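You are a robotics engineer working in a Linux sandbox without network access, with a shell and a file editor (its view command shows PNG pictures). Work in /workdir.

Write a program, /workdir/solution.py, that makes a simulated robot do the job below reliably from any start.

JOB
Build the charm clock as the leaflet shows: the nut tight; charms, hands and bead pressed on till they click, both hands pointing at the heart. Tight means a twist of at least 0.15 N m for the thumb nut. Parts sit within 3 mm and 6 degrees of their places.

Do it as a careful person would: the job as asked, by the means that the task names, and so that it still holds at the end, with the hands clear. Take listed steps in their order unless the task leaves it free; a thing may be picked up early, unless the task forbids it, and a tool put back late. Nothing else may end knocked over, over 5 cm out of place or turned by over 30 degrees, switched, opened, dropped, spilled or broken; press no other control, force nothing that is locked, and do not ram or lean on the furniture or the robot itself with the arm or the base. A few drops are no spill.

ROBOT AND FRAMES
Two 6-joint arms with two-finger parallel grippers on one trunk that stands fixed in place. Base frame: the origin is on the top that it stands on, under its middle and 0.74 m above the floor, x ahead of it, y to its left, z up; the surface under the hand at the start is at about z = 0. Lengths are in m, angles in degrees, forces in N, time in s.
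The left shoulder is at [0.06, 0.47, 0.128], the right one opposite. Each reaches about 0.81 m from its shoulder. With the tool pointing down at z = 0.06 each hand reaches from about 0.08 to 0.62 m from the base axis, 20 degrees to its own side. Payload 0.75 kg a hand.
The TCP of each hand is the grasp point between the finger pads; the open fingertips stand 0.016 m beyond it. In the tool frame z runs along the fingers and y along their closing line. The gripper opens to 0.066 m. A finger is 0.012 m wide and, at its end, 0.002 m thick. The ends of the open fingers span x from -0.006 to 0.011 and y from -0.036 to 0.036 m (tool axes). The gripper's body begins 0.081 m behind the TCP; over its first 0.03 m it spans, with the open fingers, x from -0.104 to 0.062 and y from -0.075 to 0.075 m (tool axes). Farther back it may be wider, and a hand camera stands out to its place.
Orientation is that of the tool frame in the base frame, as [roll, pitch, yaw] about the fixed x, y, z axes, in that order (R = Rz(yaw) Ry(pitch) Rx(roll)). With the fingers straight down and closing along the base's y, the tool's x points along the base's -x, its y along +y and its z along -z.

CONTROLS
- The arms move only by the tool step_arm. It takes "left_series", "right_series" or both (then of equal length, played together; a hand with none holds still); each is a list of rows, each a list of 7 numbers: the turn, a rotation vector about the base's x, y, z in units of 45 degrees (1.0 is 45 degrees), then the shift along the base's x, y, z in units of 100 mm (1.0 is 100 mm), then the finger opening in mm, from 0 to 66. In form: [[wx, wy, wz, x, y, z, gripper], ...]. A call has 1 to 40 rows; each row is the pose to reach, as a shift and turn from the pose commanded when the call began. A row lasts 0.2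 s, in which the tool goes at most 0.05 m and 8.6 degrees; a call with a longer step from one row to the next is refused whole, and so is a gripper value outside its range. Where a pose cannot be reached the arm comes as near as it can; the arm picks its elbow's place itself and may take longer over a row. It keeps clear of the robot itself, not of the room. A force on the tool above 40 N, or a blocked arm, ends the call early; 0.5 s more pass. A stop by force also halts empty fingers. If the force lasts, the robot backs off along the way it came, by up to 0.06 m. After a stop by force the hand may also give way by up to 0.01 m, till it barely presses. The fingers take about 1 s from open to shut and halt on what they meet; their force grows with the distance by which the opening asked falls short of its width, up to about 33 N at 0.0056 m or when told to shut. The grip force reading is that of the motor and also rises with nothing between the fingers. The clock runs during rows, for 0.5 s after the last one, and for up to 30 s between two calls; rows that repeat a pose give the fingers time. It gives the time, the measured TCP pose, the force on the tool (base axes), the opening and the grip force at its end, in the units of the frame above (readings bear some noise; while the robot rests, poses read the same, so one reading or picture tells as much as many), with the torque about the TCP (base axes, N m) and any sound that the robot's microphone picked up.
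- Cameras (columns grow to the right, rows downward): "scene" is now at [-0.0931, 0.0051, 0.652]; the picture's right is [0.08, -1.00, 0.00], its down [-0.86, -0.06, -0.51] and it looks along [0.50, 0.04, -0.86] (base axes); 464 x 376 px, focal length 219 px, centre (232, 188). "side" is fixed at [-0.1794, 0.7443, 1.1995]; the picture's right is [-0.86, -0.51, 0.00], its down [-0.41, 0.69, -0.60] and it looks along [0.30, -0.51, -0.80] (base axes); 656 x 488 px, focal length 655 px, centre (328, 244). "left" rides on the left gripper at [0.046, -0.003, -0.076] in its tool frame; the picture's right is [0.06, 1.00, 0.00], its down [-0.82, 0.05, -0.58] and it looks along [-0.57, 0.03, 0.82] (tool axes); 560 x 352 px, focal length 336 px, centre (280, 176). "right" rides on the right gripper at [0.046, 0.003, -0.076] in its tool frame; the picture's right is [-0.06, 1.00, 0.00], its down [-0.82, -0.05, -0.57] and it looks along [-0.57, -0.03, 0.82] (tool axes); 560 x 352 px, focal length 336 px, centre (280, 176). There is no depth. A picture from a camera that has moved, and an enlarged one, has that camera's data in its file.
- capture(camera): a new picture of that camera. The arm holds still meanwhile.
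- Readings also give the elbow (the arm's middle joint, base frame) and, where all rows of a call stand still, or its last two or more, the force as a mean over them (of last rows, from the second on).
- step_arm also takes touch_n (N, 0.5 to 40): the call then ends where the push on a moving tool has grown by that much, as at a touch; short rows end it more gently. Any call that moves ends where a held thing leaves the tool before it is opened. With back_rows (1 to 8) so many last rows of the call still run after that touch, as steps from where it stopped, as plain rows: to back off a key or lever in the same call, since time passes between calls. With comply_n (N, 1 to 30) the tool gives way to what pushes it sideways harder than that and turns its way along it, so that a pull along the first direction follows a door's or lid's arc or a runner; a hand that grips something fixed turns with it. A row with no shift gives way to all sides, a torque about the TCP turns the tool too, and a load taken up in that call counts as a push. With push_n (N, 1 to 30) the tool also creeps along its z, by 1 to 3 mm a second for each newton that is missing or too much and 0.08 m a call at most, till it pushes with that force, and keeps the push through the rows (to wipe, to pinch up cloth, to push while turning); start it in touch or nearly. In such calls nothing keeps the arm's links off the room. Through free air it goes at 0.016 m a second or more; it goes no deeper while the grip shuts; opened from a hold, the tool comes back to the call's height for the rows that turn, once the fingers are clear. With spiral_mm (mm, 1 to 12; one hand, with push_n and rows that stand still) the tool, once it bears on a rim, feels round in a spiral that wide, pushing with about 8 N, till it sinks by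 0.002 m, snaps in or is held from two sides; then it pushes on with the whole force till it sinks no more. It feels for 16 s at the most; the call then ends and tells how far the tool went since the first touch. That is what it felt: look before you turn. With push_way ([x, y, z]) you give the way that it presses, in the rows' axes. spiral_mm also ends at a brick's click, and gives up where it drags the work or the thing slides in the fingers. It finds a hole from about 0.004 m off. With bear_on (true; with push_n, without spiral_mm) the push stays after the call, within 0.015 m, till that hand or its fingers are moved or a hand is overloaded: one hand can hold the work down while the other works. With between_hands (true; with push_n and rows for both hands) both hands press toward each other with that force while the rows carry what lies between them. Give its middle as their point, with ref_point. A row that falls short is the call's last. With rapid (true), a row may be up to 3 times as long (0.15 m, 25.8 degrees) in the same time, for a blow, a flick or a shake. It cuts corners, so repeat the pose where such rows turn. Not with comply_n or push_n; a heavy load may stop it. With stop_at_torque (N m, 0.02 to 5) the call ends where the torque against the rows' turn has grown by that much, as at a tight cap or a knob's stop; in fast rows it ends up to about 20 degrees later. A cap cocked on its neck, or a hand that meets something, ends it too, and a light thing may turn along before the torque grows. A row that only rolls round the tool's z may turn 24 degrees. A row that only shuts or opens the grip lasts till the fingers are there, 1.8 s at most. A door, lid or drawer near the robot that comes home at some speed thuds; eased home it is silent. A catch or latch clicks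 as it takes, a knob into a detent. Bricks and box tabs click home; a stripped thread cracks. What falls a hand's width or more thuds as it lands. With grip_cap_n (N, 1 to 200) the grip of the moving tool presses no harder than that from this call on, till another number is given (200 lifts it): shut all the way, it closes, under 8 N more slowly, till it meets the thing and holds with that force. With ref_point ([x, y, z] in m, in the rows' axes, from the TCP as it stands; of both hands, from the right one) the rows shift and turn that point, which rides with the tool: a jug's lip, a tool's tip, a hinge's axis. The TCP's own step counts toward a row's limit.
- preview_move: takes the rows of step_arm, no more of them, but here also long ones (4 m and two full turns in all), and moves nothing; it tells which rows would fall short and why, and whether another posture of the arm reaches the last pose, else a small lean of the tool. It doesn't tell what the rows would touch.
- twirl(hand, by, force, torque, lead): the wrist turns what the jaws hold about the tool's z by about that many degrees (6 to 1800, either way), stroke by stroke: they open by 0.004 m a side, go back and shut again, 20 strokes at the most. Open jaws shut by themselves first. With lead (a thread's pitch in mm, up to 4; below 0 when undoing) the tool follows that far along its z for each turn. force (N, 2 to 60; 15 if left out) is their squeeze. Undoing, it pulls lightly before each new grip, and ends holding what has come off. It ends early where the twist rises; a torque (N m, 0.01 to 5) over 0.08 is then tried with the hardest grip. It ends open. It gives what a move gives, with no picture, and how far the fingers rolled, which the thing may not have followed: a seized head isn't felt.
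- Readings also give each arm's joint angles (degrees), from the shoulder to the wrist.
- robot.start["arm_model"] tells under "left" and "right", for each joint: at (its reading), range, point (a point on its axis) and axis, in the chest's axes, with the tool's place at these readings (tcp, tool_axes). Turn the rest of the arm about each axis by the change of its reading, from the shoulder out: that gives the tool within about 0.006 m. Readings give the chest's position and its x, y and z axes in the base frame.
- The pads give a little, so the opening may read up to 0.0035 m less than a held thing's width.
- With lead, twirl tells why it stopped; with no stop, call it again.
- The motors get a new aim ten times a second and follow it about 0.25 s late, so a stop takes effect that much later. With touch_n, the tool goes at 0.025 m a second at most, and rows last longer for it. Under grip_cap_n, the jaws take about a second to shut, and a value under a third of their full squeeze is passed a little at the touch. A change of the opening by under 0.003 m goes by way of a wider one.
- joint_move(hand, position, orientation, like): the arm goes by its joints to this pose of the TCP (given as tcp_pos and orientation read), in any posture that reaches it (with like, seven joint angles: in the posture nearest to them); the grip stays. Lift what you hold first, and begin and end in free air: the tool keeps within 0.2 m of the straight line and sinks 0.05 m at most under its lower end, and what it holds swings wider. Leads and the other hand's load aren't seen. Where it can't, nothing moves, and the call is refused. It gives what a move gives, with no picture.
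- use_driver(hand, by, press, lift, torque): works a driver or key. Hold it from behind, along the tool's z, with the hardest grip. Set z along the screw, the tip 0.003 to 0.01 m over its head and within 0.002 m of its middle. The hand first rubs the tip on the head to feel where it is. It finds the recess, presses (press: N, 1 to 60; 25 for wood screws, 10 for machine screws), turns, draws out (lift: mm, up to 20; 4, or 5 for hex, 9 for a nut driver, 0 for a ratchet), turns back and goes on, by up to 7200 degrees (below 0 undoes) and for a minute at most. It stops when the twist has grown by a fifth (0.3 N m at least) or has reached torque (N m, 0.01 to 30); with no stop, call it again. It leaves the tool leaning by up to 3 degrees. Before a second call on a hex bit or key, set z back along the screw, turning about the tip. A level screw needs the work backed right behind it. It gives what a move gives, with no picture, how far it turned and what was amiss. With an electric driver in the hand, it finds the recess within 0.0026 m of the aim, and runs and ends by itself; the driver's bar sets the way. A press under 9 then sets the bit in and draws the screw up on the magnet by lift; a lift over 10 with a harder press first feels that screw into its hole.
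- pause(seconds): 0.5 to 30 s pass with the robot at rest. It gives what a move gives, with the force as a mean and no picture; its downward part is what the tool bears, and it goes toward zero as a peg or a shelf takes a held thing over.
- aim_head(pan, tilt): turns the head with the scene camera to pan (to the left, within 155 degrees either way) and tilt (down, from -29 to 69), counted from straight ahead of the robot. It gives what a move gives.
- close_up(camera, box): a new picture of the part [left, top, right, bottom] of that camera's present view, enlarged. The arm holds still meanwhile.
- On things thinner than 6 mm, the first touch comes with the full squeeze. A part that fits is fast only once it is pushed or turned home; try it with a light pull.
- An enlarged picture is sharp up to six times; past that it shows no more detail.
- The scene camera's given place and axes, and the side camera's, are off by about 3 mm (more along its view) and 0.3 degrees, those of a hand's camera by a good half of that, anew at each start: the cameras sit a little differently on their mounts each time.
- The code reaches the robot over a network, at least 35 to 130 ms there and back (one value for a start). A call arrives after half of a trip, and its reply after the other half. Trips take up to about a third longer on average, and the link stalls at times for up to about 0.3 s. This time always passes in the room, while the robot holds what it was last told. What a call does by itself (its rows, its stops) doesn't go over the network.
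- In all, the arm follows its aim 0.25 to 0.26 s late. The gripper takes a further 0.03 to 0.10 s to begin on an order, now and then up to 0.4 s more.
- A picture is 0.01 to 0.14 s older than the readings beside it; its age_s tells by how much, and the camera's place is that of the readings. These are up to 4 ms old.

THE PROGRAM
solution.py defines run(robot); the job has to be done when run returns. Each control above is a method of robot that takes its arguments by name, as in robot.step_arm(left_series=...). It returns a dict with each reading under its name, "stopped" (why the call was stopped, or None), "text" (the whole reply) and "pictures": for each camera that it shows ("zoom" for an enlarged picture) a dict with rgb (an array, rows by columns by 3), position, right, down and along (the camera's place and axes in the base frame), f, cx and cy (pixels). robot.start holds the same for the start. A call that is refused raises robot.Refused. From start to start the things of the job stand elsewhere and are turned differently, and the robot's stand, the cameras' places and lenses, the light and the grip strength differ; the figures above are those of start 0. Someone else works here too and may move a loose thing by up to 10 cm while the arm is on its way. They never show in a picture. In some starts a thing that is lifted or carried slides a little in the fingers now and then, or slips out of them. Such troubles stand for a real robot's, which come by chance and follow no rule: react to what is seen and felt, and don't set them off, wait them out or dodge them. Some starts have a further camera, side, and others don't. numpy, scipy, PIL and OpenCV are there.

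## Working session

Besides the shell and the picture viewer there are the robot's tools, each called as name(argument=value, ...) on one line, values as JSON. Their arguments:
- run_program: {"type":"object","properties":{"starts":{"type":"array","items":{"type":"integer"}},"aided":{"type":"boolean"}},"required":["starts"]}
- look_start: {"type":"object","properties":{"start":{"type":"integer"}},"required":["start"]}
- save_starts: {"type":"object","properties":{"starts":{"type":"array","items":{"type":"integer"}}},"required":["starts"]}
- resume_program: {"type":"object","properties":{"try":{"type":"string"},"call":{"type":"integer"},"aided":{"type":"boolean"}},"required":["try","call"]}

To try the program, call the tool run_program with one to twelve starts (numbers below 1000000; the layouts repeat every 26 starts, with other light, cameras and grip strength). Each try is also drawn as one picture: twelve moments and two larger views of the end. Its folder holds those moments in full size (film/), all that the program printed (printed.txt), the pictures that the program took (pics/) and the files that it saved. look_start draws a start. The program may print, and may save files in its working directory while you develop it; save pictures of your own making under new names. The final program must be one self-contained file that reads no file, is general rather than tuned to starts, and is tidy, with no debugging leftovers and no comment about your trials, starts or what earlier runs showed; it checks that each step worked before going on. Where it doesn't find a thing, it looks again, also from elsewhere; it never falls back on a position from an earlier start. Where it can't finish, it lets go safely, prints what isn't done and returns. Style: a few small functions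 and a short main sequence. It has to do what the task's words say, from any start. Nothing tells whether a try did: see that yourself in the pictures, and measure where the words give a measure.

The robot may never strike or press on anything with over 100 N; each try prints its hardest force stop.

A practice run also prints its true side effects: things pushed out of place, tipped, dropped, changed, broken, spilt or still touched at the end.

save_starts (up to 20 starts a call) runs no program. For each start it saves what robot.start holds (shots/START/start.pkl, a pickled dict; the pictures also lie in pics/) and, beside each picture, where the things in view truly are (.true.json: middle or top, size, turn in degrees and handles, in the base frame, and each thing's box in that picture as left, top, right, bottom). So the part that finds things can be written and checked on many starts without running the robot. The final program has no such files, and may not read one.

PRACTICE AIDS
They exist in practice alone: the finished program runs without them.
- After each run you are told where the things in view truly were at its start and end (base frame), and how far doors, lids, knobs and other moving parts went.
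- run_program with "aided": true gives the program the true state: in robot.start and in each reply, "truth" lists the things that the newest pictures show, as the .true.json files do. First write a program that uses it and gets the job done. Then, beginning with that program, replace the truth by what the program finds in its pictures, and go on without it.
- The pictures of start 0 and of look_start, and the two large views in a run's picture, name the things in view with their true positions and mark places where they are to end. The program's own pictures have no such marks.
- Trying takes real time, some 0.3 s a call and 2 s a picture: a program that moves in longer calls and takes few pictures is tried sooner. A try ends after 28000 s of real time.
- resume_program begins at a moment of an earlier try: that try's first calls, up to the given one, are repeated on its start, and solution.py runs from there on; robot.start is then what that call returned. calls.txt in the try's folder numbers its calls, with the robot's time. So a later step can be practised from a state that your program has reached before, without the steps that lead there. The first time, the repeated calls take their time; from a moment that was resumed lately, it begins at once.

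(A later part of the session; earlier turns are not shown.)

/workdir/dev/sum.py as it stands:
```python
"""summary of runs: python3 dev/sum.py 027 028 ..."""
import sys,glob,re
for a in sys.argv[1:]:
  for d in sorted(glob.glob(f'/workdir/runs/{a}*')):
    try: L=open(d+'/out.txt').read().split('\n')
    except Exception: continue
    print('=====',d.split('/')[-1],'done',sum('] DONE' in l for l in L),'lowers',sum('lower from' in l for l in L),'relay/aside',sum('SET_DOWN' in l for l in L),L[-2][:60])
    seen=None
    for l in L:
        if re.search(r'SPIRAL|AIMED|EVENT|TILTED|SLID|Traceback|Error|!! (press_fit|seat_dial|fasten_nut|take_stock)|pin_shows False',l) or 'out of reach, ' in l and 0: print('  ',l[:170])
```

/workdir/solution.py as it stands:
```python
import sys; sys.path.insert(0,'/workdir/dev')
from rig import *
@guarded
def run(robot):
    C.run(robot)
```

run_program(starts=[261,267,276,279,284,278,274,275,271,273,277,281], aided=true)

```text
start 261: the program ran to its end; ended at 789 s after 819 calls; force stops 0; side effects: none; picture: runs/046_start261/film.png
truly, at the start (base frame, m): clock case middle [0.281, 0.036, 0.037], turned -165.0 degrees; clock dial middle [0.271, 0.45, 0.016], turned 83.0 degrees; thumb nut middle [0.43, 0.196, 0.005], turned -86.0 degrees; flower charm middle [0.111, -0.054, 0.006], turned -2.0 degrees; star charm middle [0.025, -0.099, 0.006], turned 94.0 degrees; flower charm middle [0.102, -0.197, 0.006], turned 143.0 degrees; heart charm middle [0.038, -0.345, 0.006], turned -75.0 degrees; flower charm middle [0.14, -0.131, 0.006], turned -173.0 degrees; flower charm middle [0.223, -0.24, 0.006], turned -90.0 degrees; star charm middle [0.376, -0.193, 0.006], turned -11.0 degrees; flower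 charm middle [0.208, -0.368, 0.006], turned -98.0 degrees; flower charm middle [0.26, -0.142, 0.006], turned 0.0 degrees; star charm middle [0.285, -0.189, 0.006], turned 7.0 degrees; flower charm middle [0.281, -0.262, 0.006], turned -6.0 degrees; flower charm middle [0.374, -0.313, 0.006], turned -98.0 degrees; hour hand middle [0.15, 0.278, 0.005], turned -19.0 degrees
truly, at the end (base frame, m): clock case middle [0.276, 0.038, 0.037], turned -154.0 degrees; clock dial middle [0.275, 0.038, 0.032], turned -155.0 degrees; thumb nut middle [0.276, 0.038, 0.044], turned -122.0 degrees; flower charm middle [0.202, 0.044, 0.036], turned -11.0 degrees; star charm middle [0.209, 0.008, 0.036], turned 61.0 degrees; flower charm middle [0.232, -0.022, 0.036], turned 133.0 degrees; heart charm middle [0.306, -0.029, 0.036], turned -154.0 degrees; flower charm middle [0.317, 0.098, 0.036], turned -154.0 degrees; flower charm middle [0.269, -0.037, 0.036], turned -83.0 degrees; star charm middle [0.245, 0.105, 0.036], turned -10.0 degrees; flower charm middle [0.215, 0.08, 0.036], turned -83.0 degrees; flower charm middle [0.282, 0.113, 0.036], turned 62.0 degrees; star charm middle [0.344, 0.069, 0.036], turned -11.0 degrees; flower charm middle [0.35, 0.031, 0.036], turned -9.0 degrees; flower charm middle [0.336, -0.005, 0.036], turned -83.0 degrees; hour hand middle [0.284, 0.02, 0.055], turned -155.0 degrees
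blue flower at 1: the blue flower slipped out
The clock is built.

start 267: the program ran to its end; ended at 901 s after 853 calls; force stops 0; side effects: none; picture: runs/046_start267/film.png
truly, at the start (base frame, m): clock case middle [0.272, 0.102, 0.037], turned 120.0 degrees; clock dial middle [0.376, 0.402, 0.016], turned -70.0 degrees; thumb nut middle [0.458, 0.007, 0.005], turned 42.0 degrees; flower charm middle [0.191, -0.081, 0.006], turned 64.0 degrees; star charm middle [0.208, -0.249, 0.006], turned 72.0 degrees; flower charm middle [0.271, -0.162, 0.006], turned 163.0 degrees; heart charm middle [0.308, -0.391, 0.006], turned -135.0 degrees; flower charm middle [0.331, -0.101, 0.006], turned -64.0 degrees; flower charm middle [0.368, -0.158, 0.006], turned 1.0 degrees; star charm middle [0.345, -0.252, 0.006], turned 40.0 degrees; flower charm middle [0.367, -0.35, 0.006], turned 70.0 degrees; flower charm middle [0.416, -0.07, 0.006], turned 120.0 degrees; star charm middle [0.465, -0.18, 0.006], turned 176.0 degrees; flower charm middle [0.413, -0.161, 0.006], turned -177.0 degrees; flower charm middle [0.317, -0.302, 0.006], turned -88.0 degrees; hour hand middle [0.184, 0.32, 0.005], turned -13.0 degrees
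truly, at the end (base frame, m): clock case middle [0.26, 0.123, 0.037], turned 118.0 degrees; clock dial middle [0.26, 0.124, 0.032], turned 118.0 degrees; thumb nut middle [0.26, 0.123, 0.044], turned 7.0 degrees; flower charm middle [0.187, 0.127, 0.036], turned 46.0 degrees; star charm middle [0.225, 0.191, 0.036], turned 119.0 degrees; flower charm middle [0.298, 0.187, 0.036], turned -170.0 degrees; heart charm middle [0.195, 0.089, 0.036], turned 118.0 degrees; flower charm middle [0.197, 0.162, 0.036], turned -99.0 degrees; flower charm middle [0.335, 0.122, 0.036], turned 46.0 degrees; star charm middle [0.325, 0.16, 0.036], turned 119.0 degrees; flower charm middle [0.323, 0.086, 0.036], turned 118.0 degrees; flower charm middle [0.262, 0.198, 0.036], turned -169.0 degrees; star charm middle [0.294, 0.059, 0.036], turned -170.0 degrees; flower charm middle [0.257, 0.05, 0.036], turned -170.0 degrees; flower charm middle [0.222, 0.061, 0.036], turned -25.0 degrees; hour hand middle [0.243, 0.114, 0.055], turned 118.0 degrees
star at 6: the star is not where it was
star at 9: the star at 9 popped off again
star at 9: the arm was stopped
blue flower at 4: the blue flower at 4 popped off again
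blue flower at 7: the blue flower at 7 popped off again
The clock is built.

start 276: the program ran to its end; ended at 759 s after 773 calls; force stops 0; side effects: none; picture: runs/046_start276/film.png
truly, at the start (base frame, m): clock case middle [0.308, -0.083, 0.037], turned -95.0 degrees; clock dial middle [0.222, 0.274, 0.014], turned 82.0 degrees; thumb nut middle [0.139, -0.026, 0.005], turned 23.0 degrees; flower charm middle [0.155, -0.256, 0.006], turned -3.0 degrees; star charm middle [0.11, -0.186, 0.006], turned -168.0 degrees; flower charm middle [0.219, -0.387, 0.006], turned -4.0 degrees; heart charm middle [0.037, -0.32, 0.006], turned -76.0 degrees; flower charm middle [0.301, -0.25, 0.006], turned 121.0 degrees; flower charm middle [0.319, -0.318, 0.006], turned -104.0 degrees; star charm middle [0.312, -0.395, 0.006], turned 37.0 degrees; flower charm middle [0.41, -0.445, 0.006], turned -71.0 degrees; flower charm middle [0.362, -0.26, 0.006], turned 98.0 degrees; star charm middle [0.416, -0.266, 0.006], turned 165.0 degrees; flower charm middle [0.404, -0.354, 0.006], turned 67.0 degrees; flower charm middle [0.389, -0.526, 0.006], turned -144.0 degrees; hour hand middle [0.12, 0.074, 0.005], turned 3.0 degrees
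truly, at the end (base frame, m): clock case middle [0.3, -0.097, 0.037], turned -92.0 degrees; clock dial middle [0.301, -0.097, 0.032], turned -92.0 degrees; thumb nut middle [0.3, -0.097, 0.044], turned -11.0 degrees; flower charm middle [0.364, -0.137, 0.036], turned -21.0 degrees; star charm middle [0.225, -0.094, 0.036], turned -164.0 degrees; flower charm middle [0.267, -0.031, 0.036], turned 52.0 degrees; heart charm middle [0.375, -0.1, 0.036], turned -93.0 degrees; flower charm middle [0.335, -0.161, 0.036], turned 124.0 degrees; flower charm middle [0.34, -0.035, 0.036], turned -93.0 degrees; star charm middle [0.304, -0.022, 0.036], turned 51.0 degrees; flower charm middle [0.236, -0.131, 0.036], turned -21.0 degrees; flower charm middle [0.261, -0.159, 0.036], turned 123.0 degrees; star charm middle [0.296, -0.171, 0.036], turned -164.0 degrees; flower charm middle [0.238, -0.056, 0.036], turned 123.0 degrees; flower charm middle [0.366, -0.062, 0.036], turned 123.0 degrees; hour hand middle [0.319, -0.098, 0.055], turned -93.0 degrees
pink flower at 11: the pink flower at 11 popped off again
pink flower at 11: the arm was stopped
The clock is built.

start 279: the program ran to its end; ended at 1031 s after 1111 calls; force stops 1, the hardest at 46 N; side effects: none; picture: runs/046_start279/film.png
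truly, at the start (base frame, m): clock case middle [0.268, 0.018, 0.037], turned -91.0 degrees; clock dial middle [0.349, 0.412, 0.016], turned -168.0 degrees; thumb nut middle [0.273, 0.15, 0.005], turned -176.0 degrees; flower charm middle [0.117, 0.005, 0.006], turned 66.0 degrees; star charm middle [0.157, -0.139, 0.006], turned 103.0 degrees; flower charm middle [0.105, -0.26, 0.006], turned -151.0 degrees; heart charm middle [0.051, -0.285, 0.006], turned -48.0 degrees; flower charm middle [0.228, -0.124, 0.006], turned 88.0 degrees; flower charm middle [0.229, -0.186, 0.006], turned -33.0 degrees; star charm middle [0.373, -0.255, 0.006], turned 43.0 degrees; flower charm middle [0.086, -0.344, 0.006], turned -63.0 degrees; flower charm middle [0.305, -0.165, 0.006], turned 72.0 degrees; star charm middle [0.388, -0.129, 0.006], turned 144.0 degrees; flower charm middle [0.293, -0.266, 0.006], turned -161.0 degrees; flower charm middle [0.342, -0.357, 0.006], turned -175.0 degrees; hour hand middle [0.2, 0.194, 0.005], turned -32.0 degrees
truly, at the end (base frame, m): clock case middle [0.261, 0.03, 0.037], turned -92.0 degrees; clock dial middle [0.262, 0.03, 0.032], turned -92.0 degrees; thumb nut middle [0.261, 0.03, 0.044], turned 157.0 degrees; flower charm middle [0.224, -0.033, 0.036], turned 52.0 degrees; star charm middle [0.187, 0.033, 0.036], turned 124.0 degrees; flower charm middle [0.296, -0.036, 0.036], turned -164.0 degrees; heart charm middle [0.336, 0.027, 0.036], turned -91.0 degrees; flower charm middle [0.196, -0.005, 0.036], turned 125.0 degrees; flower charm middle [0.2, 0.068, 0.036], turned -20.0 degrees; star charm middle [0.261, -0.043, 0.036], turned 52.0 degrees; flower charm middle [0.326, 0.064, 0.036], turned -164.0 degrees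; flower charm middle [0.301, 0.093, 0.036], turned 125.0 degrees; star charm middle [0.263, 0.103, 0.036], turned -164.0 degrees; flower charm middle [0.324, -0.01, 0.036], turned -164.0 degrees; flower charm middle [0.227, 0.094, 0.036], turned -92.0 degrees; hour hand middle [0.28, 0.029, 0.055], turned -92.0 degrees
dial: the dial did not go down the spindle
dial: the dial is not where it was
dial: the dial slipped out
heart at 12: the heart has turned between the fingers
pink flower at 11: the fingers did not get around the pink flower
minute hand: the minute hand did not click
The clock is built.

start 284: the program ran to its end; ended at 917 s after 827 calls; force stops 0; side effects: none; picture: runs/046_start284/film.png
truly, at the start (base frame, m): clock case middle [0.31, 0.071, 0.037], turned 88.0 degrees; clock dial middle [0.325, 0.422, 0.018], turned -59.0 degrees; thumb nut middle [0.467, 0.003, 0.005], turned -49.0 degrees; flower charm middle [0.133, -0.073, 0.006], turned 54.0 degrees; star charm middle [0.071, -0.064, 0.006], turned -14.0 degrees; flower charm middle [0.189, -0.229, 0.006], turned 7.0 degrees; heart charm middle [0.211, -0.41, 0.006], turned -17.0 degrees; flower charm middle [0.246, -0.112, 0.006], turned -78.0 degrees; flower charm middle [0.355, -0.217, 0.006], turned -30.0 degrees; star charm middle [0.412, -0.156, 0.006], turned -1.0 degrees; flower charm middle [0.32, -0.285, 0.006], turned 162.0 degrees; flower charm middle [0.271, -0.172, 0.006], turned 172.0 degrees; star charm middle [0.238, -0.237, 0.006], turned 179.0 degrees; flower charm middle [0.457, -0.276, 0.006], turned -175.0 degrees; flower charm middle [0.33, -0.394, 0.006], turned 157.0 degrees; hour hand middle [0.108, 0.184, 0.005], turned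 -4.0 degrees
truly, at the end (base frame, m): clock case middle [0.295, 0.097, 0.037], turned 93.0 degrees; clock dial middle [0.295, 0.098, 0.032], turned 93.0 degrees; thumb nut middle [0.295, 0.097, 0.044], turned -64.0 degrees; flower charm middle [0.229, 0.132, 0.036], turned 94.0 degrees; star charm middle [0.292, 0.172, 0.036], turned 21.0 degrees; flower charm middle [0.357, 0.139, 0.036], turned 93.0 degrees; heart charm middle [0.221, 0.093, 0.036], turned 93.0 degrees; flower charm middle [0.254, 0.159, 0.036], turned -123.0 degrees; flower charm middle [0.262, 0.032, 0.036], turned 22.0 degrees; star charm middle [0.37, 0.102, 0.036], turned 22.0 degrees; flower charm middle [0.335, 0.036, 0.036], turned 165.0 degrees; flower charm middle [0.328, 0.163, 0.036], turned -123.0 degrees; star charm middle [0.298, 0.024, 0.036], turned 166.0 degrees; flower charm middle [0.36, 0.063, 0.036], turned -122.0 degrees; flower charm middle [0.232, 0.056, 0.036], turned -123.0 degrees; hour hand middle [0.276, 0.096, 0.055], turned 94.0 degrees
heart at 12: the heart is not where it was
star at 3: the star at 3 did not click
bead: the bead has turned between the fingers
The clock is built.

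start 278: the program ran to its end; ended at 907 s after 810 calls; force stops 0; side effects: none; picture: runs/046_start278/film.png
truly, at the start (base frame, m): clock case middle [0.183, 0.202, 0.037], turned -154.0 degrees; clock dial middle [0.297, 0.591, 0.016], turned -169.0 degrees; thumb nut middle [0.43, 0.29, 0.005], turned 151.0 degrees; flower charm middle [0.197, 0.006, 0.006], turned -127.0 degrees; star charm middle [0.226, -0.049, 0.006], turned -87.0 degrees; flower charm middle [0.116, -0.078, 0.006], turned -53.0 degrees; heart charm middle [0.26, -0.18, 0.006], turned 26.0 degrees; flower charm middle [0.455, 0.1, 0.006], turned 16.0 degrees; flower charm middle [0.328, -0.008, 0.006], turned -49.0 degrees; star charm middle [0.272, 0.015, 0.006], turned 8.0 degrees; flower charm middle [0.337, -0.142, 0.006], turned 12.0 degrees; flower charm middle [0.389, 0.108, 0.006], turned 143.0 degrees; star charm middle [0.423, -0.071, 0.006], turned 73.0 degrees; flower charm middle [0.5, -0.142, 0.006], turned 159.0 degrees; flower charm middle [0.574, -0.227, 0.006], turned -163.0 degrees; hour hand middle [0.379, 0.297, 0.005], turned -16.0 degrees
truly, at the end (base frame, m): clock case middle [0.165, 0.242, 0.037], turned -152.0 degrees; clock dial middle [0.165, 0.243, 0.032], turned -152.0 degrees; thumb nut middle [0.165, 0.242, 0.044], turned 111.0 degrees; flower charm middle [0.09, 0.245, 0.036], turned -152.0 degrees; star charm middle [0.131, 0.307, 0.036], turned -79.0 degrees; flower charm middle [0.103, 0.282, 0.036], turned -80.0 degrees; heart charm middle [0.199, 0.177, 0.036], turned -151.0 degrees; flower charm middle [0.126, 0.18, 0.036], turned -7.0 degrees; flower charm middle [0.168, 0.316, 0.036], turned -80.0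 degrees; star charm middle [0.101, 0.208, 0.036], turned -8.0 degrees; flower charm middle [0.204, 0.305, 0.036], turned -151.0 degrees; flower charm middle [0.161, 0.17, 0.036], turned 135.0 degrees; star charm middle [0.231, 0.279, 0.036], turned 65.0 degrees; flower charm middle [0.238, 0.239, 0.036], turned -152.0 degrees; flower charm middle [0.228, 0.202, 0.036], turned -80.0 degrees; hour hand middle [0.175, 0.226, 0.055], turned -149.0 degrees
blue flower at 7: the blue flower at 7 did not click
pink flower at 8: the pink flower slipped out
hour hand: the hour hand is not where it was
hour hand: the hour hand popped off again
The clock is built.

start 274: the program ran to its end; ended at 1318 s after 1117 calls; force stops 0; side effects: none; picture: runs/046_start274/film.png
truly, at the start (base frame, m): clock case middle [0.256, 0.005, 0.037], turned -98.0 degrees; clock dial middle [0.127, 0.287, 0.014], turned -176.0 degrees; thumb nut middle [0.403, 0.013, 0.005], turned 147.0 degrees; flower charm middle [0.159, -0.194, 0.006], turned 98.0 degrees; star charm middle [0.053, -0.126, 0.006], turned 137.0 degrees; flower charm middle [0.219, -0.326, 0.006], turned 161.0 degrees; heart charm middle [0.154, -0.299, 0.006], turned 116.0 degrees; flower charm middle [0.12, -0.137, 0.006], turned -87.0 degrees; flower charm middle [0.225, -0.246, 0.006], turned -53.0 degrees; star charm middle [0.167, -0.247, 0.006], turned -1.0 degrees; flower charm middle [0.286, -0.441, 0.006], turned -134.0 degrees; flower charm middle [0.333, -0.171, 0.006], turned 77.0 degrees; star charm middle [0.305, -0.229, 0.006], turned 92.0 degrees; flower charm middle [0.327, -0.285, 0.006], turned -83.0 degrees; flower charm middle [0.442, -0.35, 0.006], turned 57.0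 degrees; hour hand middle [0.1, 0.146, 0.005], turned -35.0 degrees
truly, at the end (base frame, m): clock case middle [0.246, 0.0, 0.037], turned -91.0 degrees; clock dial middle [0.246, 0.001, 0.032], turned -92.0 degrees; thumb nut middle [0.246, 0.0, 0.044], turned 109.0 degrees; flower charm middle [0.183, 0.04, 0.036], turned 124.0 degrees; star charm middle [0.171, 0.004, 0.036], turned 123.0 degrees; flower charm middle [0.18, -0.034, 0.036], turned -165.0 degrees; heart charm middle [0.32, -0.002, 0.036], turned -93.0 degrees; flower charm middle [0.281, -0.066, 0.036], turned -93.0 degrees; flower charm middle [0.31, -0.039, 0.036], turned -20.0 degrees; star charm middle [0.25, 0.074, 0.036], turned -20.0 degrees; flower charm middle [0.312, 0.035, 0.036], turned -20.0 degrees; flower charm middle [0.206, -0.061, 0.036], turned 124.0 degrees; star charm middle [0.243, -0.072, 0.036], turned 124.0 degrees; flower charm middle [0.286, 0.063, 0.036], turned -19.0 degrees; flower charm middle [0.211, 0.067, 0.036], turned 125.0 degrees; hour hand middle [0.265, -0.001, 0.055], turned -92.0 degrees
dial: the dial slipped out
dial: the dial slipped out
dial: the dial slipped out
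dial: the dial slipped out
dial: the dial is not where it was
star at 6: the star at 6 popped off again
blue flower at 1: the blue flower slipped out
pink flower at 8: the pink flower slipped out
bead: the bead did not click
bead: the bead did not click
The clock is built.

start 275: the program ran to its end; ended at 680 s after 680 calls; force stops 0; side effects: none; picture: runs/046_start275/film.png
truly, at the start (base frame, m): clock case middle [0.336, -0.042, 0.037], turned -94.0 degrees; clock dial middle [0.204, 0.269, 0.013], turned 28.0 degrees; thumb nut middle [0.473, 0.129, 0.005], turned -68.0 degrees; flower charm middle [0.285, -0.234, 0.006], turned 114.0 degrees; star charm middle [0.205, -0.259, 0.006], turned 53.0 degrees; flower charm middle [0.337, -0.333, 0.006], turned -155.0 degrees; heart charm middle [0.308, -0.45, 0.006], turned -137.0 degrees; flower charm middle [0.414, -0.22, 0.006], turned -104.0 degrees; flower charm middle [0.355, -0.26, 0.006], turned -33.0 degrees; star charm middle [0.229, -0.2, 0.006], turned -6.0 degrees; flower charm middle [0.417, -0.489, 0.006], turned -7.0 degrees; flower charm middle [0.484, -0.078, 0.006], turned 74.0 degrees; star charm middle [0.416, -0.273, 0.006], turned 140.0 degrees; flower charm middle [0.476, -0.417, 0.006], turned -178.0 degrees; flower charm middle [0.462, -0.343, 0.006], turned -92.0 degrees; hour hand middle [0.154, 0.115, 0.005], turned 39.0 degrees
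truly, at the end (base frame, m): clock case middle [0.332, -0.049, 0.037], turned -96.0 degrees; clock dial middle [0.333, -0.049, 0.032], turned -95.0 degrees; thumb nut middle [0.332, -0.049, 0.044], turned -99.0 degrees; flower charm middle [0.393, -0.091, 0.036], turned 121.0 degrees; star charm middle [0.327, -0.122, 0.036], turned 48.0 degrees; flower charm middle [0.401, -0.019, 0.036], turned -24.0 degrees; heart charm middle [0.406, -0.056, 0.036], turned -95.0 degrees; flower charm middle [0.302, 0.017, 0.036], turned -96.0 degrees; flower charm middle [0.291, -0.11, 0.036], turned -23.0 degrees; star charm middle [0.341, 0.024, 0.036], turned -23.0 degrees; flower charm middle [0.364, -0.116, 0.036], turned 49.0 degrees; flower charm middle [0.376, 0.012, 0.036], turned 48.0 degrees; star charm middle [0.258, -0.043, 0.036], turned -167.0 degrees; flower charm middle [0.272, -0.007, 0.036], turned -95.0 degrees; flower charm middle [0.266, -0.081, 0.036], turned -23.0 degrees; hour hand middle [0.351, -0.051, 0.055], turned -96.0 degrees
pink flower at 11: the pink flower slipped out
The clock is built.

start 271: the program ran to its end; ended at 1260 s after 1142 calls; force stops 0; side effects: none; picture: runs/046_start271/film.png
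truly, at the start (base frame, m): clock case middle [0.335, -0.003, 0.037], turned -100.0 degrees; clock dial middle [0.244, 0.305, 0.014], turned -24.0 degrees; thumb nut middle [0.517, -0.105, 0.005], turned -151.0 degrees; flower charm middle [0.15, -0.087, 0.006], turned 84.0 degrees; star charm middle [0.27, -0.238, 0.006], turned 151.0 degrees; flower charm middle [0.163, -0.228, 0.006], turned 158.0 degrees; heart charm middle [0.209, -0.456, 0.006], turned -171.0 degrees; flower charm middle [0.312, -0.154, 0.006], turned -89.0 degrees; flower charm middle [0.214, -0.162, 0.006], turned -8.0 degrees; star charm middle [0.346, -0.342, 0.006], turned -111.0 degrees; flower charm middle [0.403, -0.471, 0.006], turned 149.0 degrees; flower charm middle [0.466, -0.248, 0.006], turned 74.0 degrees; star charm middle [0.566, -0.262, 0.006], turned 57.0 degrees; flower charm middle [0.406, -0.301, 0.006], turned -134.0 degrees; flower charm middle [0.45, -0.383, 0.006], turned 37.0 degrees; hour hand middle [0.214, 0.158, 0.005], turned 24.0 degrees
truly, at the end (base frame, m): clock case middle [0.334, -0.014, 0.037], turned -91.0 degrees; clock dial middle [0.334, -0.014, 0.032], turned -91.0 degrees; thumb nut middle [0.334, -0.014, 0.044], turned 40.0 degrees; flower charm middle [0.372, 0.05, 0.036], turned 125.0 degrees; star charm middle [0.259, -0.013, 0.036], turned -163.0 degrees; flower charm middle [0.399, 0.023, 0.036], turned 126.0 degrees; heart charm middle [0.408, -0.015, 0.036], turned -92.0 degrees; flower charm middle [0.27, -0.05, 0.036], turned -91.0 degrees; flower charm middle [0.399, -0.052, 0.036], turned -19.0 degrees; star charm middle [0.333, -0.089, 0.036], turned -91.0 degrees; flower charm middle [0.369, -0.079, 0.036], turned -162.0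 degrees; flower charm middle [0.271, 0.025, 0.036], turned 125.0 degrees; star charm middle [0.337, 0.061, 0.036], turned 53.0 degrees; flower charm middle [0.296, -0.078, 0.036], turned -91.0 degrees; flower charm middle [0.298, 0.052, 0.036], turned 126.0 degrees; hour hand middle [0.353, -0.014, 0.055], turned -91.0 degrees
nut: the nut met no thread and has to be turned over
nut: the nut met no thread and has to be turned over
nut: the nut is not where it was
nut: the nut met no thread and has to be turned over
nut: the nut is not where it was
nut: the nut met no thread and has to be turned over
The clock is built.

start 273: the program ran to its end; ended at 658 s after 622 calls; force stops 0; side effects: none; picture: runs/046_start273/film.png
truly, at the start (base frame, m): clock case middle [0.228, 0.03, 0.037], turned 88.0 degrees; clock dial middle [0.225, 0.335, 0.016], turned 1.0 degrees; thumb nut middle [0.051, 0.29, 0.005], turned 136.0 degrees; flower charm middle [0.118, -0.217, 0.006], turned -78.0 degrees; star charm middle [0.153, -0.159, 0.006], turned 146.0 degrees; flower charm middle [0.208, -0.27, 0.006], turned -89.0 degrees; heart charm middle [0.238, -0.385, 0.006], turned -119.0 degrees; flower charm middle [0.254, -0.135, 0.006], turned -40.0 degrees; flower charm middle [0.269, -0.211, 0.006], turned -53.0 degrees; star charm middle [0.264, -0.285, 0.006], turned -3.0 degrees; flower charm middle [0.349, -0.332, 0.006], turned 164.0 degrees; flower charm middle [0.378, -0.073, 0.006], turned -138.0 degrees; star charm middle [0.327, -0.183, 0.006], turned -178.0 degrees; flower charm middle [0.404, -0.252, 0.006], turned -146.0 degrees; flower charm middle [0.18, -0.406, 0.006], turned -173.0 degrees; hour hand middle [0.221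, 0.209, 0.005], turned -35.0 degrees
truly, at the end (base frame, m): clock case middle [0.219, 0.046, 0.037], turned 91.0 degrees; clock dial middle [0.219, 0.046, 0.032], turned 91.0 degrees; thumb nut middle [0.219, 0.046, 0.044], turned 145.0 degrees; flower charm middle [0.184, -0.019, 0.036], turned -53.0 degrees; star charm middle [0.217, 0.121, 0.036], turned 163.0 degrees; flower charm middle [0.182, 0.109, 0.036], turned -54.0 degrees; heart charm middle [0.145, 0.045, 0.036], turned 90.0 degrees; flower charm middle [0.283, 0.083, 0.036], turned -53.0 degrees; flower charm middle [0.284, 0.009, 0.036], turned -52.0 degrees; star charm middle [0.295, 0.048, 0.036], turned 18.0 degrees; flower charm middle [0.257, -0.018, 0.036], turned -125.0 degrees; flower charm middle [0.154, 0.082, 0.036], turned -125.0 degrees; star charm middle [0.22, -0.029, 0.036], turned -125.0 degrees; flower charm middle [0.255, 0.11, 0.036], turned -125.0 degrees; flower charm middle [0.156, 0.009, 0.036], turned 91.0 degrees; hour hand middle [0.2, 0.045, 0.055], turned 90.0 degrees
The clock is built.

start 277: the program ran to its end; ended at 701 s after 668 calls; force stops 0; side effects: none; picture: runs/046_start277/film.png
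truly, at the start (base frame, m): clock case middle [0.366, -0.049, 0.037], turned -88.0 degrees; clock dial middle [0.391, 0.29, 0.024], turned -115.0 degrees; thumb nut middle [0.189, 0.231, 0.005], turned -48.0 degrees; flower charm middle [0.147, -0.127, 0.006], turned 136.0 degrees; star charm middle [0.359, -0.317, 0.006], turned -59.0 degrees; flower charm middle [0.081, -0.255, 0.006], turned 160.0 degrees; heart charm middle [0.257, -0.244, 0.006], turned 28.0 degrees; flower charm middle [0.371, -0.255, 0.006], turned 2.0 degrees; flower charm middle [0.231, -0.122, 0.006], turned -88.0 degrees; star charm middle [0.18, -0.244, 0.006], turned 84.0 degrees; flower charm middle [0.208, -0.439, 0.006], turned -174.0 degrees; flower charm middle [0.407, -0.197, 0.006], turned 143.0 degrees; star charm middle [0.437, -0.259, 0.006], turned -162.0 degrees; flower charm middle [0.49, -0.33, 0.006], turned -129.0 degrees; flower charm middle [0.418, -0.374, 0.006], turned 76.0 degrees; hour hand middle [0.239, 0.108, 0.005], turned -37.0 degrees
truly, at the end (base frame, m): clock case middle [0.357, -0.055, 0.037], turned -85.0 degrees; clock dial middle [0.357, -0.055, 0.032], turned -85.0 degrees; thumb nut middle [0.357, -0.055, 0.044], turned -62.0 degrees; flower charm middle [0.289, -0.023, 0.036], turned 131.0 degrees; star charm middle [0.285, -0.062, 0.036], turned -13.0 degrees; flower charm middle [0.399, -0.115, 0.036], turned 132.0 degrees; heart charm middle [0.431, -0.049, 0.036], turned -84.0 degrees; flower charm middle [0.315, 0.006, 0.036], turned 60.0 degrees; flower charm middle [0.326, -0.123, 0.036], turned -84.0 degrees; star charm middle [0.364, -0.128, 0.036], turned 60.0 degrees; flower charm middle [0.417, -0.012, 0.036], turned 131.0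 degrees; flower charm middle [0.388, 0.012, 0.036], turned 132.0 degrees; star charm middle [0.349, 0.018, 0.036], turned -157.0 degrees; flower charm middle [0.424, -0.087, 0.036], turned -85.0 degrees; flower charm middle [0.296, -0.097, 0.036], turned 132.0 degrees; hour hand middle [0.376, -0.054, 0.055], turned -84.0 degrees
blue flower at 7: the blue flower is not where it was
bead: the bead has turned between the fingers
The clock is built.

start 281: the program ran to its end; ended at 682 s after 631 calls; force stops 0; side effects: none; picture: runs/046_start281/film.png
truly, at the start (base frame, m): clock case middle [0.199, 0.022, 0.037], turned 62.0 degrees; clock dial middle [0.483, 0.37, 0.018], turned 35.0 degrees; thumb nut middle [0.252, -0.243, 0.005], turned 104.0 degrees; flower charm middle [0.262, -0.18, 0.006], turned 111.0 degrees; star charm middle [0.294, -0.338, 0.006], turned 52.0 degrees; flower charm middle [0.192, -0.294, 0.006], turned 170.0 degrees; heart charm middle [0.418, -0.363, 0.006], turned 25.0 degrees; flower charm middle [0.403, -0.113, 0.006], turned -78.0 degrees; flower charm middle [0.331, -0.263, 0.006], turned -12.0 degrees; star charm middle [0.351, -0.347, 0.006], turned 4.0 degrees; flower charm middle [0.387, -0.422, 0.006], turned 8.0 degrees; flower charm middle [0.467, -0.188, 0.006], turned -81.0 degrees; star charm middle [0.411, -0.207, 0.006], turned 170.0 degrees; flower charm middle [0.408, -0.261, 0.006], turned -138.0 degrees; flower charm middle [0.463, -0.48, 0.006], turned 151.0 degrees; hour hand middle [0.225, 0.208, 0.005], turned 28.0 degrees
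truly, at the end (base frame, m): clock case middle [0.196, 0.01, 0.037], turned 66.0 degrees; clock dial middle [0.196, 0.011, 0.032], turned 66.0 degrees; thumb nut middle [0.196, 0.01, 0.044], turned 124.0 degrees; flower charm middle [0.152, 0.071, 0.036], turned 139.0 degrees; star charm middle [0.264, -0.018, 0.036], turned 66.0 degrees; flower charm middle [0.121, 0.002, 0.036], turned -150.0 degrees; heart charm middle [0.128, 0.041, 0.036], turned 66.0 degrees; flower charm middle [0.204, -0.064, 0.036], turned -78.0 degrees; flower charm middle [0.24, -0.049, 0.036], turned -6.0 degrees; star charm middle [0.166, -0.056, 0.036], turned 67.0 degrees; flower charm middle [0.188, 0.085, 0.036], turned 66.0 degrees; flower charm middle [0.137, -0.033, 0.036], turned -6.0 degrees; star charm middle [0.225, 0.078, 0.036], turned -150.0 degrees; flower charm middle [0.256, 0.053, 0.036], turned -78.0 degrees; flower charm middle [0.269, 0.018, 0.036], turned -150.0 degrees; hour hand middle [0.179, 0.017, 0.055], turned 67.0 degrees
The clock is built.
```

```bash
cd /workdir; ls; wc -l src/*.py dev/clock.py; cat use.sh; python3 dev/sum.py 046 | head -150
```

```text
dev
lay.py
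lay2.py
m.png
m1.png
m2.png
mont.py
pics
runs
shots
solution.py
src
src_bak039
src_bak045
src_old1
src_old2
start0
use.sh
    93 src/a_geometry.py
   113 src/b_models.py
   196 src/c_vision.py
   216 src/d_finding.py
   218 src/e_robot.py
   132 src/f_planning.py
   182 src/g_bench.py
   440 src/h_steps.py
   126 src/i_main.py
  1716 dev/clock.py
  3432 total
#!/bin/bash
echo "import sys; sys.path.insert(0,'/workdir/dev')" > /workdir/solution.py; cat /workdir/dev/$1.py >> /workdir/solution.py; date
===== 046_start261 done 17 lowers 18 relay/aside 1 [819|789s] END real 1135s
   [344|287s] SPIRAL snap  it sank and bears again, or is held from two sides; the com
   [453|389s] EVENT None stopped in row 13 (right hand): the held thing left the tool; the commanded pose is now the measured one
   [453|389s] !! press_fit the blue flower slipped out
   [605|566s] SPIRAL snap  it sank and bears again, or is held from two sides; the com
   [693|658s] SPIRAL snap it sank and bears again, or is held from two sides; the comm
   [757|720s] AIMED hour hand -0.1 share 0.92
   [787|755s] AIMED minute hand 0.6 share 0.87
===== 046_start267 done 17 lowers 22 relay/aside 1 [853|900s] END real 1210s
   [244|279s] !! press_fit the star is not where it was
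   [318|364s] SPIRAL None  it sank and bears again, or is held from two sides; the com
   [333|377s] EVENT pop None
   [334|378s] !! press_fit the star at 9 popped off again
   [356|406s] EVENT pop None
   [356|406s] !! press_fit the arm was stopped
   [459|529s] EVENT pop None
   [460|530s] !! press_fit the blue flower at 4 popped off again
   [527|595s] EVENT pop None
   [528|596s] !! press_fit the blue flower at 7 popped off again
   [742|817s] AIMED hour hand 0.1 share 0.92
   [809|854s] AIMED minute hand -0.7 share 0.79
   [827|876s]  held bead [ 2.5  0.1 21.9] d [-2.1  0.1  4.3] [-0.1  0.7  0.1] share 0.94 SLID
   [834|882s]  held bead [ 4.8  0.1 18.8] d [ 3.2  0.2 -5.2] [-0.1 -0.3  0.0] share 0.92 SLID
   [839|886s]  held bead [ 1.7 -0.1 23.9] d [-3.2 -0.2  5.1] [ 0.0  0.2 -0.0] share 1.00 SLID
   [843|889s]  held bead [ 5.2  0.2 18.2] d [ 3.6  0.3 -5.7] [ 0.0 -0.3  0.0] share 0.74 SLID
===== 046_start271 done 17 lowers 33 relay/aside 10 [1142|1259s] END real 1628s
   [95|96s] SPIRAL None  it sank and bears again, or is held from two sides; the com
   [95|96s] !! fasten_nut the nut met no thread and has to be turned over
   [191|214s] TILTED thumb nut [0.181, 0.104, 0.011] 90
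   [253|286s] !! fasten_nut the nut met no thread and has to be turned over
   [281|317s] TILTED thumb nut [0.327, 0.229, 0.005] 180
   [287|324s] TILTED thumb nut [0.328, 0.286, 0.005] 180
   [291|331s] !! fasten_nut the nut is not where it was
   [336|383s] SPIRAL None it sank and bears again, or is held from two sides; the comm
   [336|383s] !! fasten_nut the nut met no thread and has to be turned over
   [363|413s] TILTED thumb nut [0.329, 0.278, 0.005] 180
   [408|468s] !! fasten_nut the nut is not where it was
   [469|530s] !! fasten_nut the nut met no thread and has to be turned over
   [497|560s] TILTED thumb nut [0.3, 0.305, 0.005] 180
   [531|608s] TILTED thumb nut [0.165, 0.142, 0.011] 90
   [916|1020s] SPIRAL None it sank and bears again, or is held from two sides; the comm
   [931|1034s] SPIRAL None it sank and bears again, or is held from two sides; the comm
   [1083|1188s] AIMED hour hand 0.1 share 0.77
   [1113|1222s] AIMED minute hand -0.9 share 0.74
   [1128|1240s]  held bead [ 4.1 -0.0 18.7] d [-1.4 -0.0  2.3] [ 0.0 -0.6 -0.0] share 1.00 SLID
   [1136|1253s] SPIRAL snap  it sank and bears again, or is held from two sides; the com
===== 046_start273 done 17 lowers 17 relay/aside 0 [622|658s] END real 931s
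   [363|414s] SPIRAL snap  it sank and bears again, or is held from two sides; the com
   [557|588s] AIMED hour hand -0.4 share 0.88
   [586|618s] AIMED minute hand -0.2 share 0.98
===== 046_start274 done 17 lowers 29 relay/aside 5 [1117|1318s] END real 1761s
   [23|23s] EVENT None stopped in row 6 (left hand): the held thing left the tool; the commanded pose is now the measured one
   [23|23s] !! seat_dial the dial slipped out
   [45|49s] EVENT None stopped in row 6 (left hand): the held thing left the tool; the commanded pose is now the measured one
   [45|49s] !! seat_dial the dial slipped out
   [68|76s] EVENT None stopped in row 6 (left hand): the held thing left the tool; the commanded pose is now the measured one
   [68|76s] !! seat_dial the dial slipped out
   [91|102s] EVENT None stopped in row 6 (left hand): the held thing left the tool; the commanded pose is now the measured one
   [91|102s] !! seat_dial the dial slipped out
   [114|130s] !! seat_dial the dial is not where it was
   [401|450s] EVENT pop None
   [403|452s] EVENT pop None
   [404|453s] !! press_fit the star at 6 popped off again
   [442|502s] SPIRAL snap  it sank and bears again, or is held from two sides; the com
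   [492|556s] EVENT None stopped in row 14 (right hand): the held thing left the tool; the commanded pose is now the measured one
   [492|556s] !! press_fit the blue flower slipped out
   [569|643s]  held blue flower [ 6.7  1.1 16.9] d [4.0 0.2 0.3] [-0.3 -0.1  3.8] share 0.95 SLID
   [609|682s] SPIRAL snap  it sank and bears again, or is held from two sides; the com
   [686|766s] SPIRAL snap  it sank and bears again, or is held from two sides; the com
   [701|781s] EVENT None stopped in row 12 (right hand): the held thing left the tool; the commanded pose is now the measured one
   [701|781s] !! press_fit the pink flower slipped out
   [706|785s] TILTED flower charm [0.285, -0.403, 0.006] 180
   [753|854s] TILTED flower charm [0.306, -0.225, 0.014] 90
   [848|965s]  held hour hand [ 1.9 -0.0 19.2] d [-1.7 -0.0  0.1] [-0.0  0.1 -6.3] share 1.00 SLID
   [865|978s] AIMED hour hand 0.0 share 0.80
   [889|1004s]  held minute hand [ 4.5  0.1 17.9] d [0.3 0.1 0.5] [-2.1  6.5  8.2] share 0.51 SLID
   [893|1007s]  held minute hand [ 4.6  0.0 17.2] d [ 0.1 -0.1 -0.8] [ 3.6 -5.7  0.4] share 0.93 SLID
   [905|1015s] AIMED minute hand -0.6 share 0.89
   [931|1043s]  held bead [-0.3 -0.2 21.1] d [-2.3 -0.2  4.2] [ 0.0 -0.2 -0.0] share 1.00 SLID
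   [939|1066s] SPIRAL None 
   [957|1096s] SPIRAL None 
   [971|1124s] SPIRAL None 
   [972|1124s] !! press_fit the bead did not click
   [1024|1191s] SPIRAL None  it sank and bears again, or is held from two sides; the com
   [1038|1219s] SPIRAL None 
   [1054|1247s] SPIRAL None 
   [1055|1248s] !! press_fit the bead did not click
   [1103|1299s]  held bead [ 2.4 -0.2 22.6] d [-1.5 -0.2  4.0] [-0.1 -0.3  0.0] share 0.96 SLID
   [1111|1312s] SPIRAL snap  it sank and bears again, or is held from two sides; the com
===== 046_start275 done 17 lowers 17 relay/aside 0 [680|679s] END real 1023s
   [379|384s] SPIRAL snap  it sank and bears again, or is held from two sides; the com
   [444|450s]  held pink flower [-1.1 -1.2 18.7] d [-4.6 -0.3  0.5] [-0.3 -0.2  4.2] share 0.84 SLID
   [476|480s] SPIRAL snap  it sank and bears again, or is held from two sides; the com
   [492|496s]  held pink flower [-0.2 -1.2 18.0] d [-5.2 -0.3 -0.1] [ 0.2 -0.3  3.3] share 0.99 SLID
   [518|523s] EVENT None stopped in row 11 (right hand): the held thing left the tool; the commanded pose is now the measured one
   [518|523s] !! press_fit the pink flower slipped out
   [604|606s] AIMED hour hand -0.7 share 0.87
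   [644|642s] AIMED minute hand -0.4 share 0.88
===== 046_start276 done 17 lowers 19 relay/aside 1 [773|759s] END real 1056s
   [542|527s] EVENT pop None
   [542|527s] !! press_fit the pink flower at 11 popped off again
   [568|559s] EVENT pop None
   [568|559s] !! press_fit the arm was stopped
   [657|653s] SPIRAL snap  it sank and bears again, or is held from two sides; the com
   [661|655s] AIMED hour hand -0.5 share 0.80
   [738|720s] SPIRAL snap it sank and bears again, or is held from two sides; the comm
   [743|723s] AIMED minute hand 0.2 share 0.93
===== 046_start277 done 17 lowers 19 relay/aside 1 [668|701s] END real 1047s
   [241|264s] SPIRAL snap  it sank and bears again, or is held from two sides; the com
   [346|363s] !! press_fit the blue flower is not where it was
   [553|569s] SPIRAL snap  it sank and bears again, or is held from two sides; the com
   [557|571s] AIMED hour hand 0.6 share 0.92
   [586|599s] AIMED minute hand -0.4 share 0.78
   [610|640s] SPIRAL None  it sank and bears again, or is held from two sides; the com
   [612|642s]  held bead [-0.1 -0.2 24.7] d [-3.1 -0.3  5.0] [-0.1 -0.5  0.0] share 1.00 SLID
   [615|644s] !! press_fit the bead has turned between the fingers
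===== 046_start278 done 17 lowers 24 relay/aside 3 [810|906s] END real 1202s
   [243|284s] SPIRAL snap it sank and bears again, or is held from two sides; the comm
   [340|382s] SPIRAL None it sank and bears again, or is held from two sides; the comm
   [352|394s] SPIRAL None it sank and bears again, or is held from two sides; the comm
   [364|406s] SPIRAL None it sank and bears again, or is held from two sides; the comm
   [365|407s] !! press_fit the blue flower at 7 did not click
   [506|578s] SPIRAL snap it sank and bears again, or is held from two sides; the comm
   [545|619s] EVENT None stopped in row 10 (left hand): the held thing left the tool; the commanded pose is now the measured one
   [545|619s] !! press_fit the pink flower slipped out
   [652|736s] !! press_fit the hour hand is not where it was
   [698|793s] EVENT pop None
   [701|794s] AIMED hour hand 0.2 share 0.73
   [702|796s] !! press_fit the hour hand popped off again
   [743|838s] AIMED hour hand 3.5 share 0.94
   [781|872s] AIMED minute hand 0.0 share 0.83
   [803|900s] SPIRAL snap it sank and bears again, or is held from two sides; the comm
===== 046_start279 done 17 lowers 25 relay/aside 4 [1111|1030s] END real 1359s
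   [41|37s] EVENT None stopped in row 2 (left hand): the force on the tool passed its limit at 46 N (the readings are from after the stop); the commanded pose is now the mea
   [44|39s] !! seat_dial the dial did not go down the spindle
   [71|74s] !! seat_dial the dial is not where it was
   [92|97s] EVENT thud stopped in row 16 (left hand): the held thing left the tool; the commanded pose is now the measured one
   [92|97s] !! seat_dial the dial slipped out
   [310|341s] !! press_fit the heart has turned between the fingers
   [765|713s] !! press_fit the fingers did not get around the pink flower
   [972|849s] AIMED hour hand -0.3 share 0.88
   [994|886s] SPIRAL None it sank and bears again, or is held from two sides; the comm
   [1007|905s] SPIRAL None it sank and bears again, or is held from two sides; the comm
   [1016|926s] SPIRAL None it sank and bears again, or is held from two sides; the comm
   [1016|926s] !! press_fit the minute hand did not click
   [1082|995s] AIMED minute hand 0.7 share 0.92
   [1104|1023s] SPIRAL snap  it sank and bears again, or is held from two sides; the com
===== 046_start281 done 17 lowers 18 relay/aside 0 [631|682s] END real 978s
   [87|97s] SPIRAL None 
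   [299|334s] SPIRAL snap  it sank and bears again, or is held from two sides; the com
```

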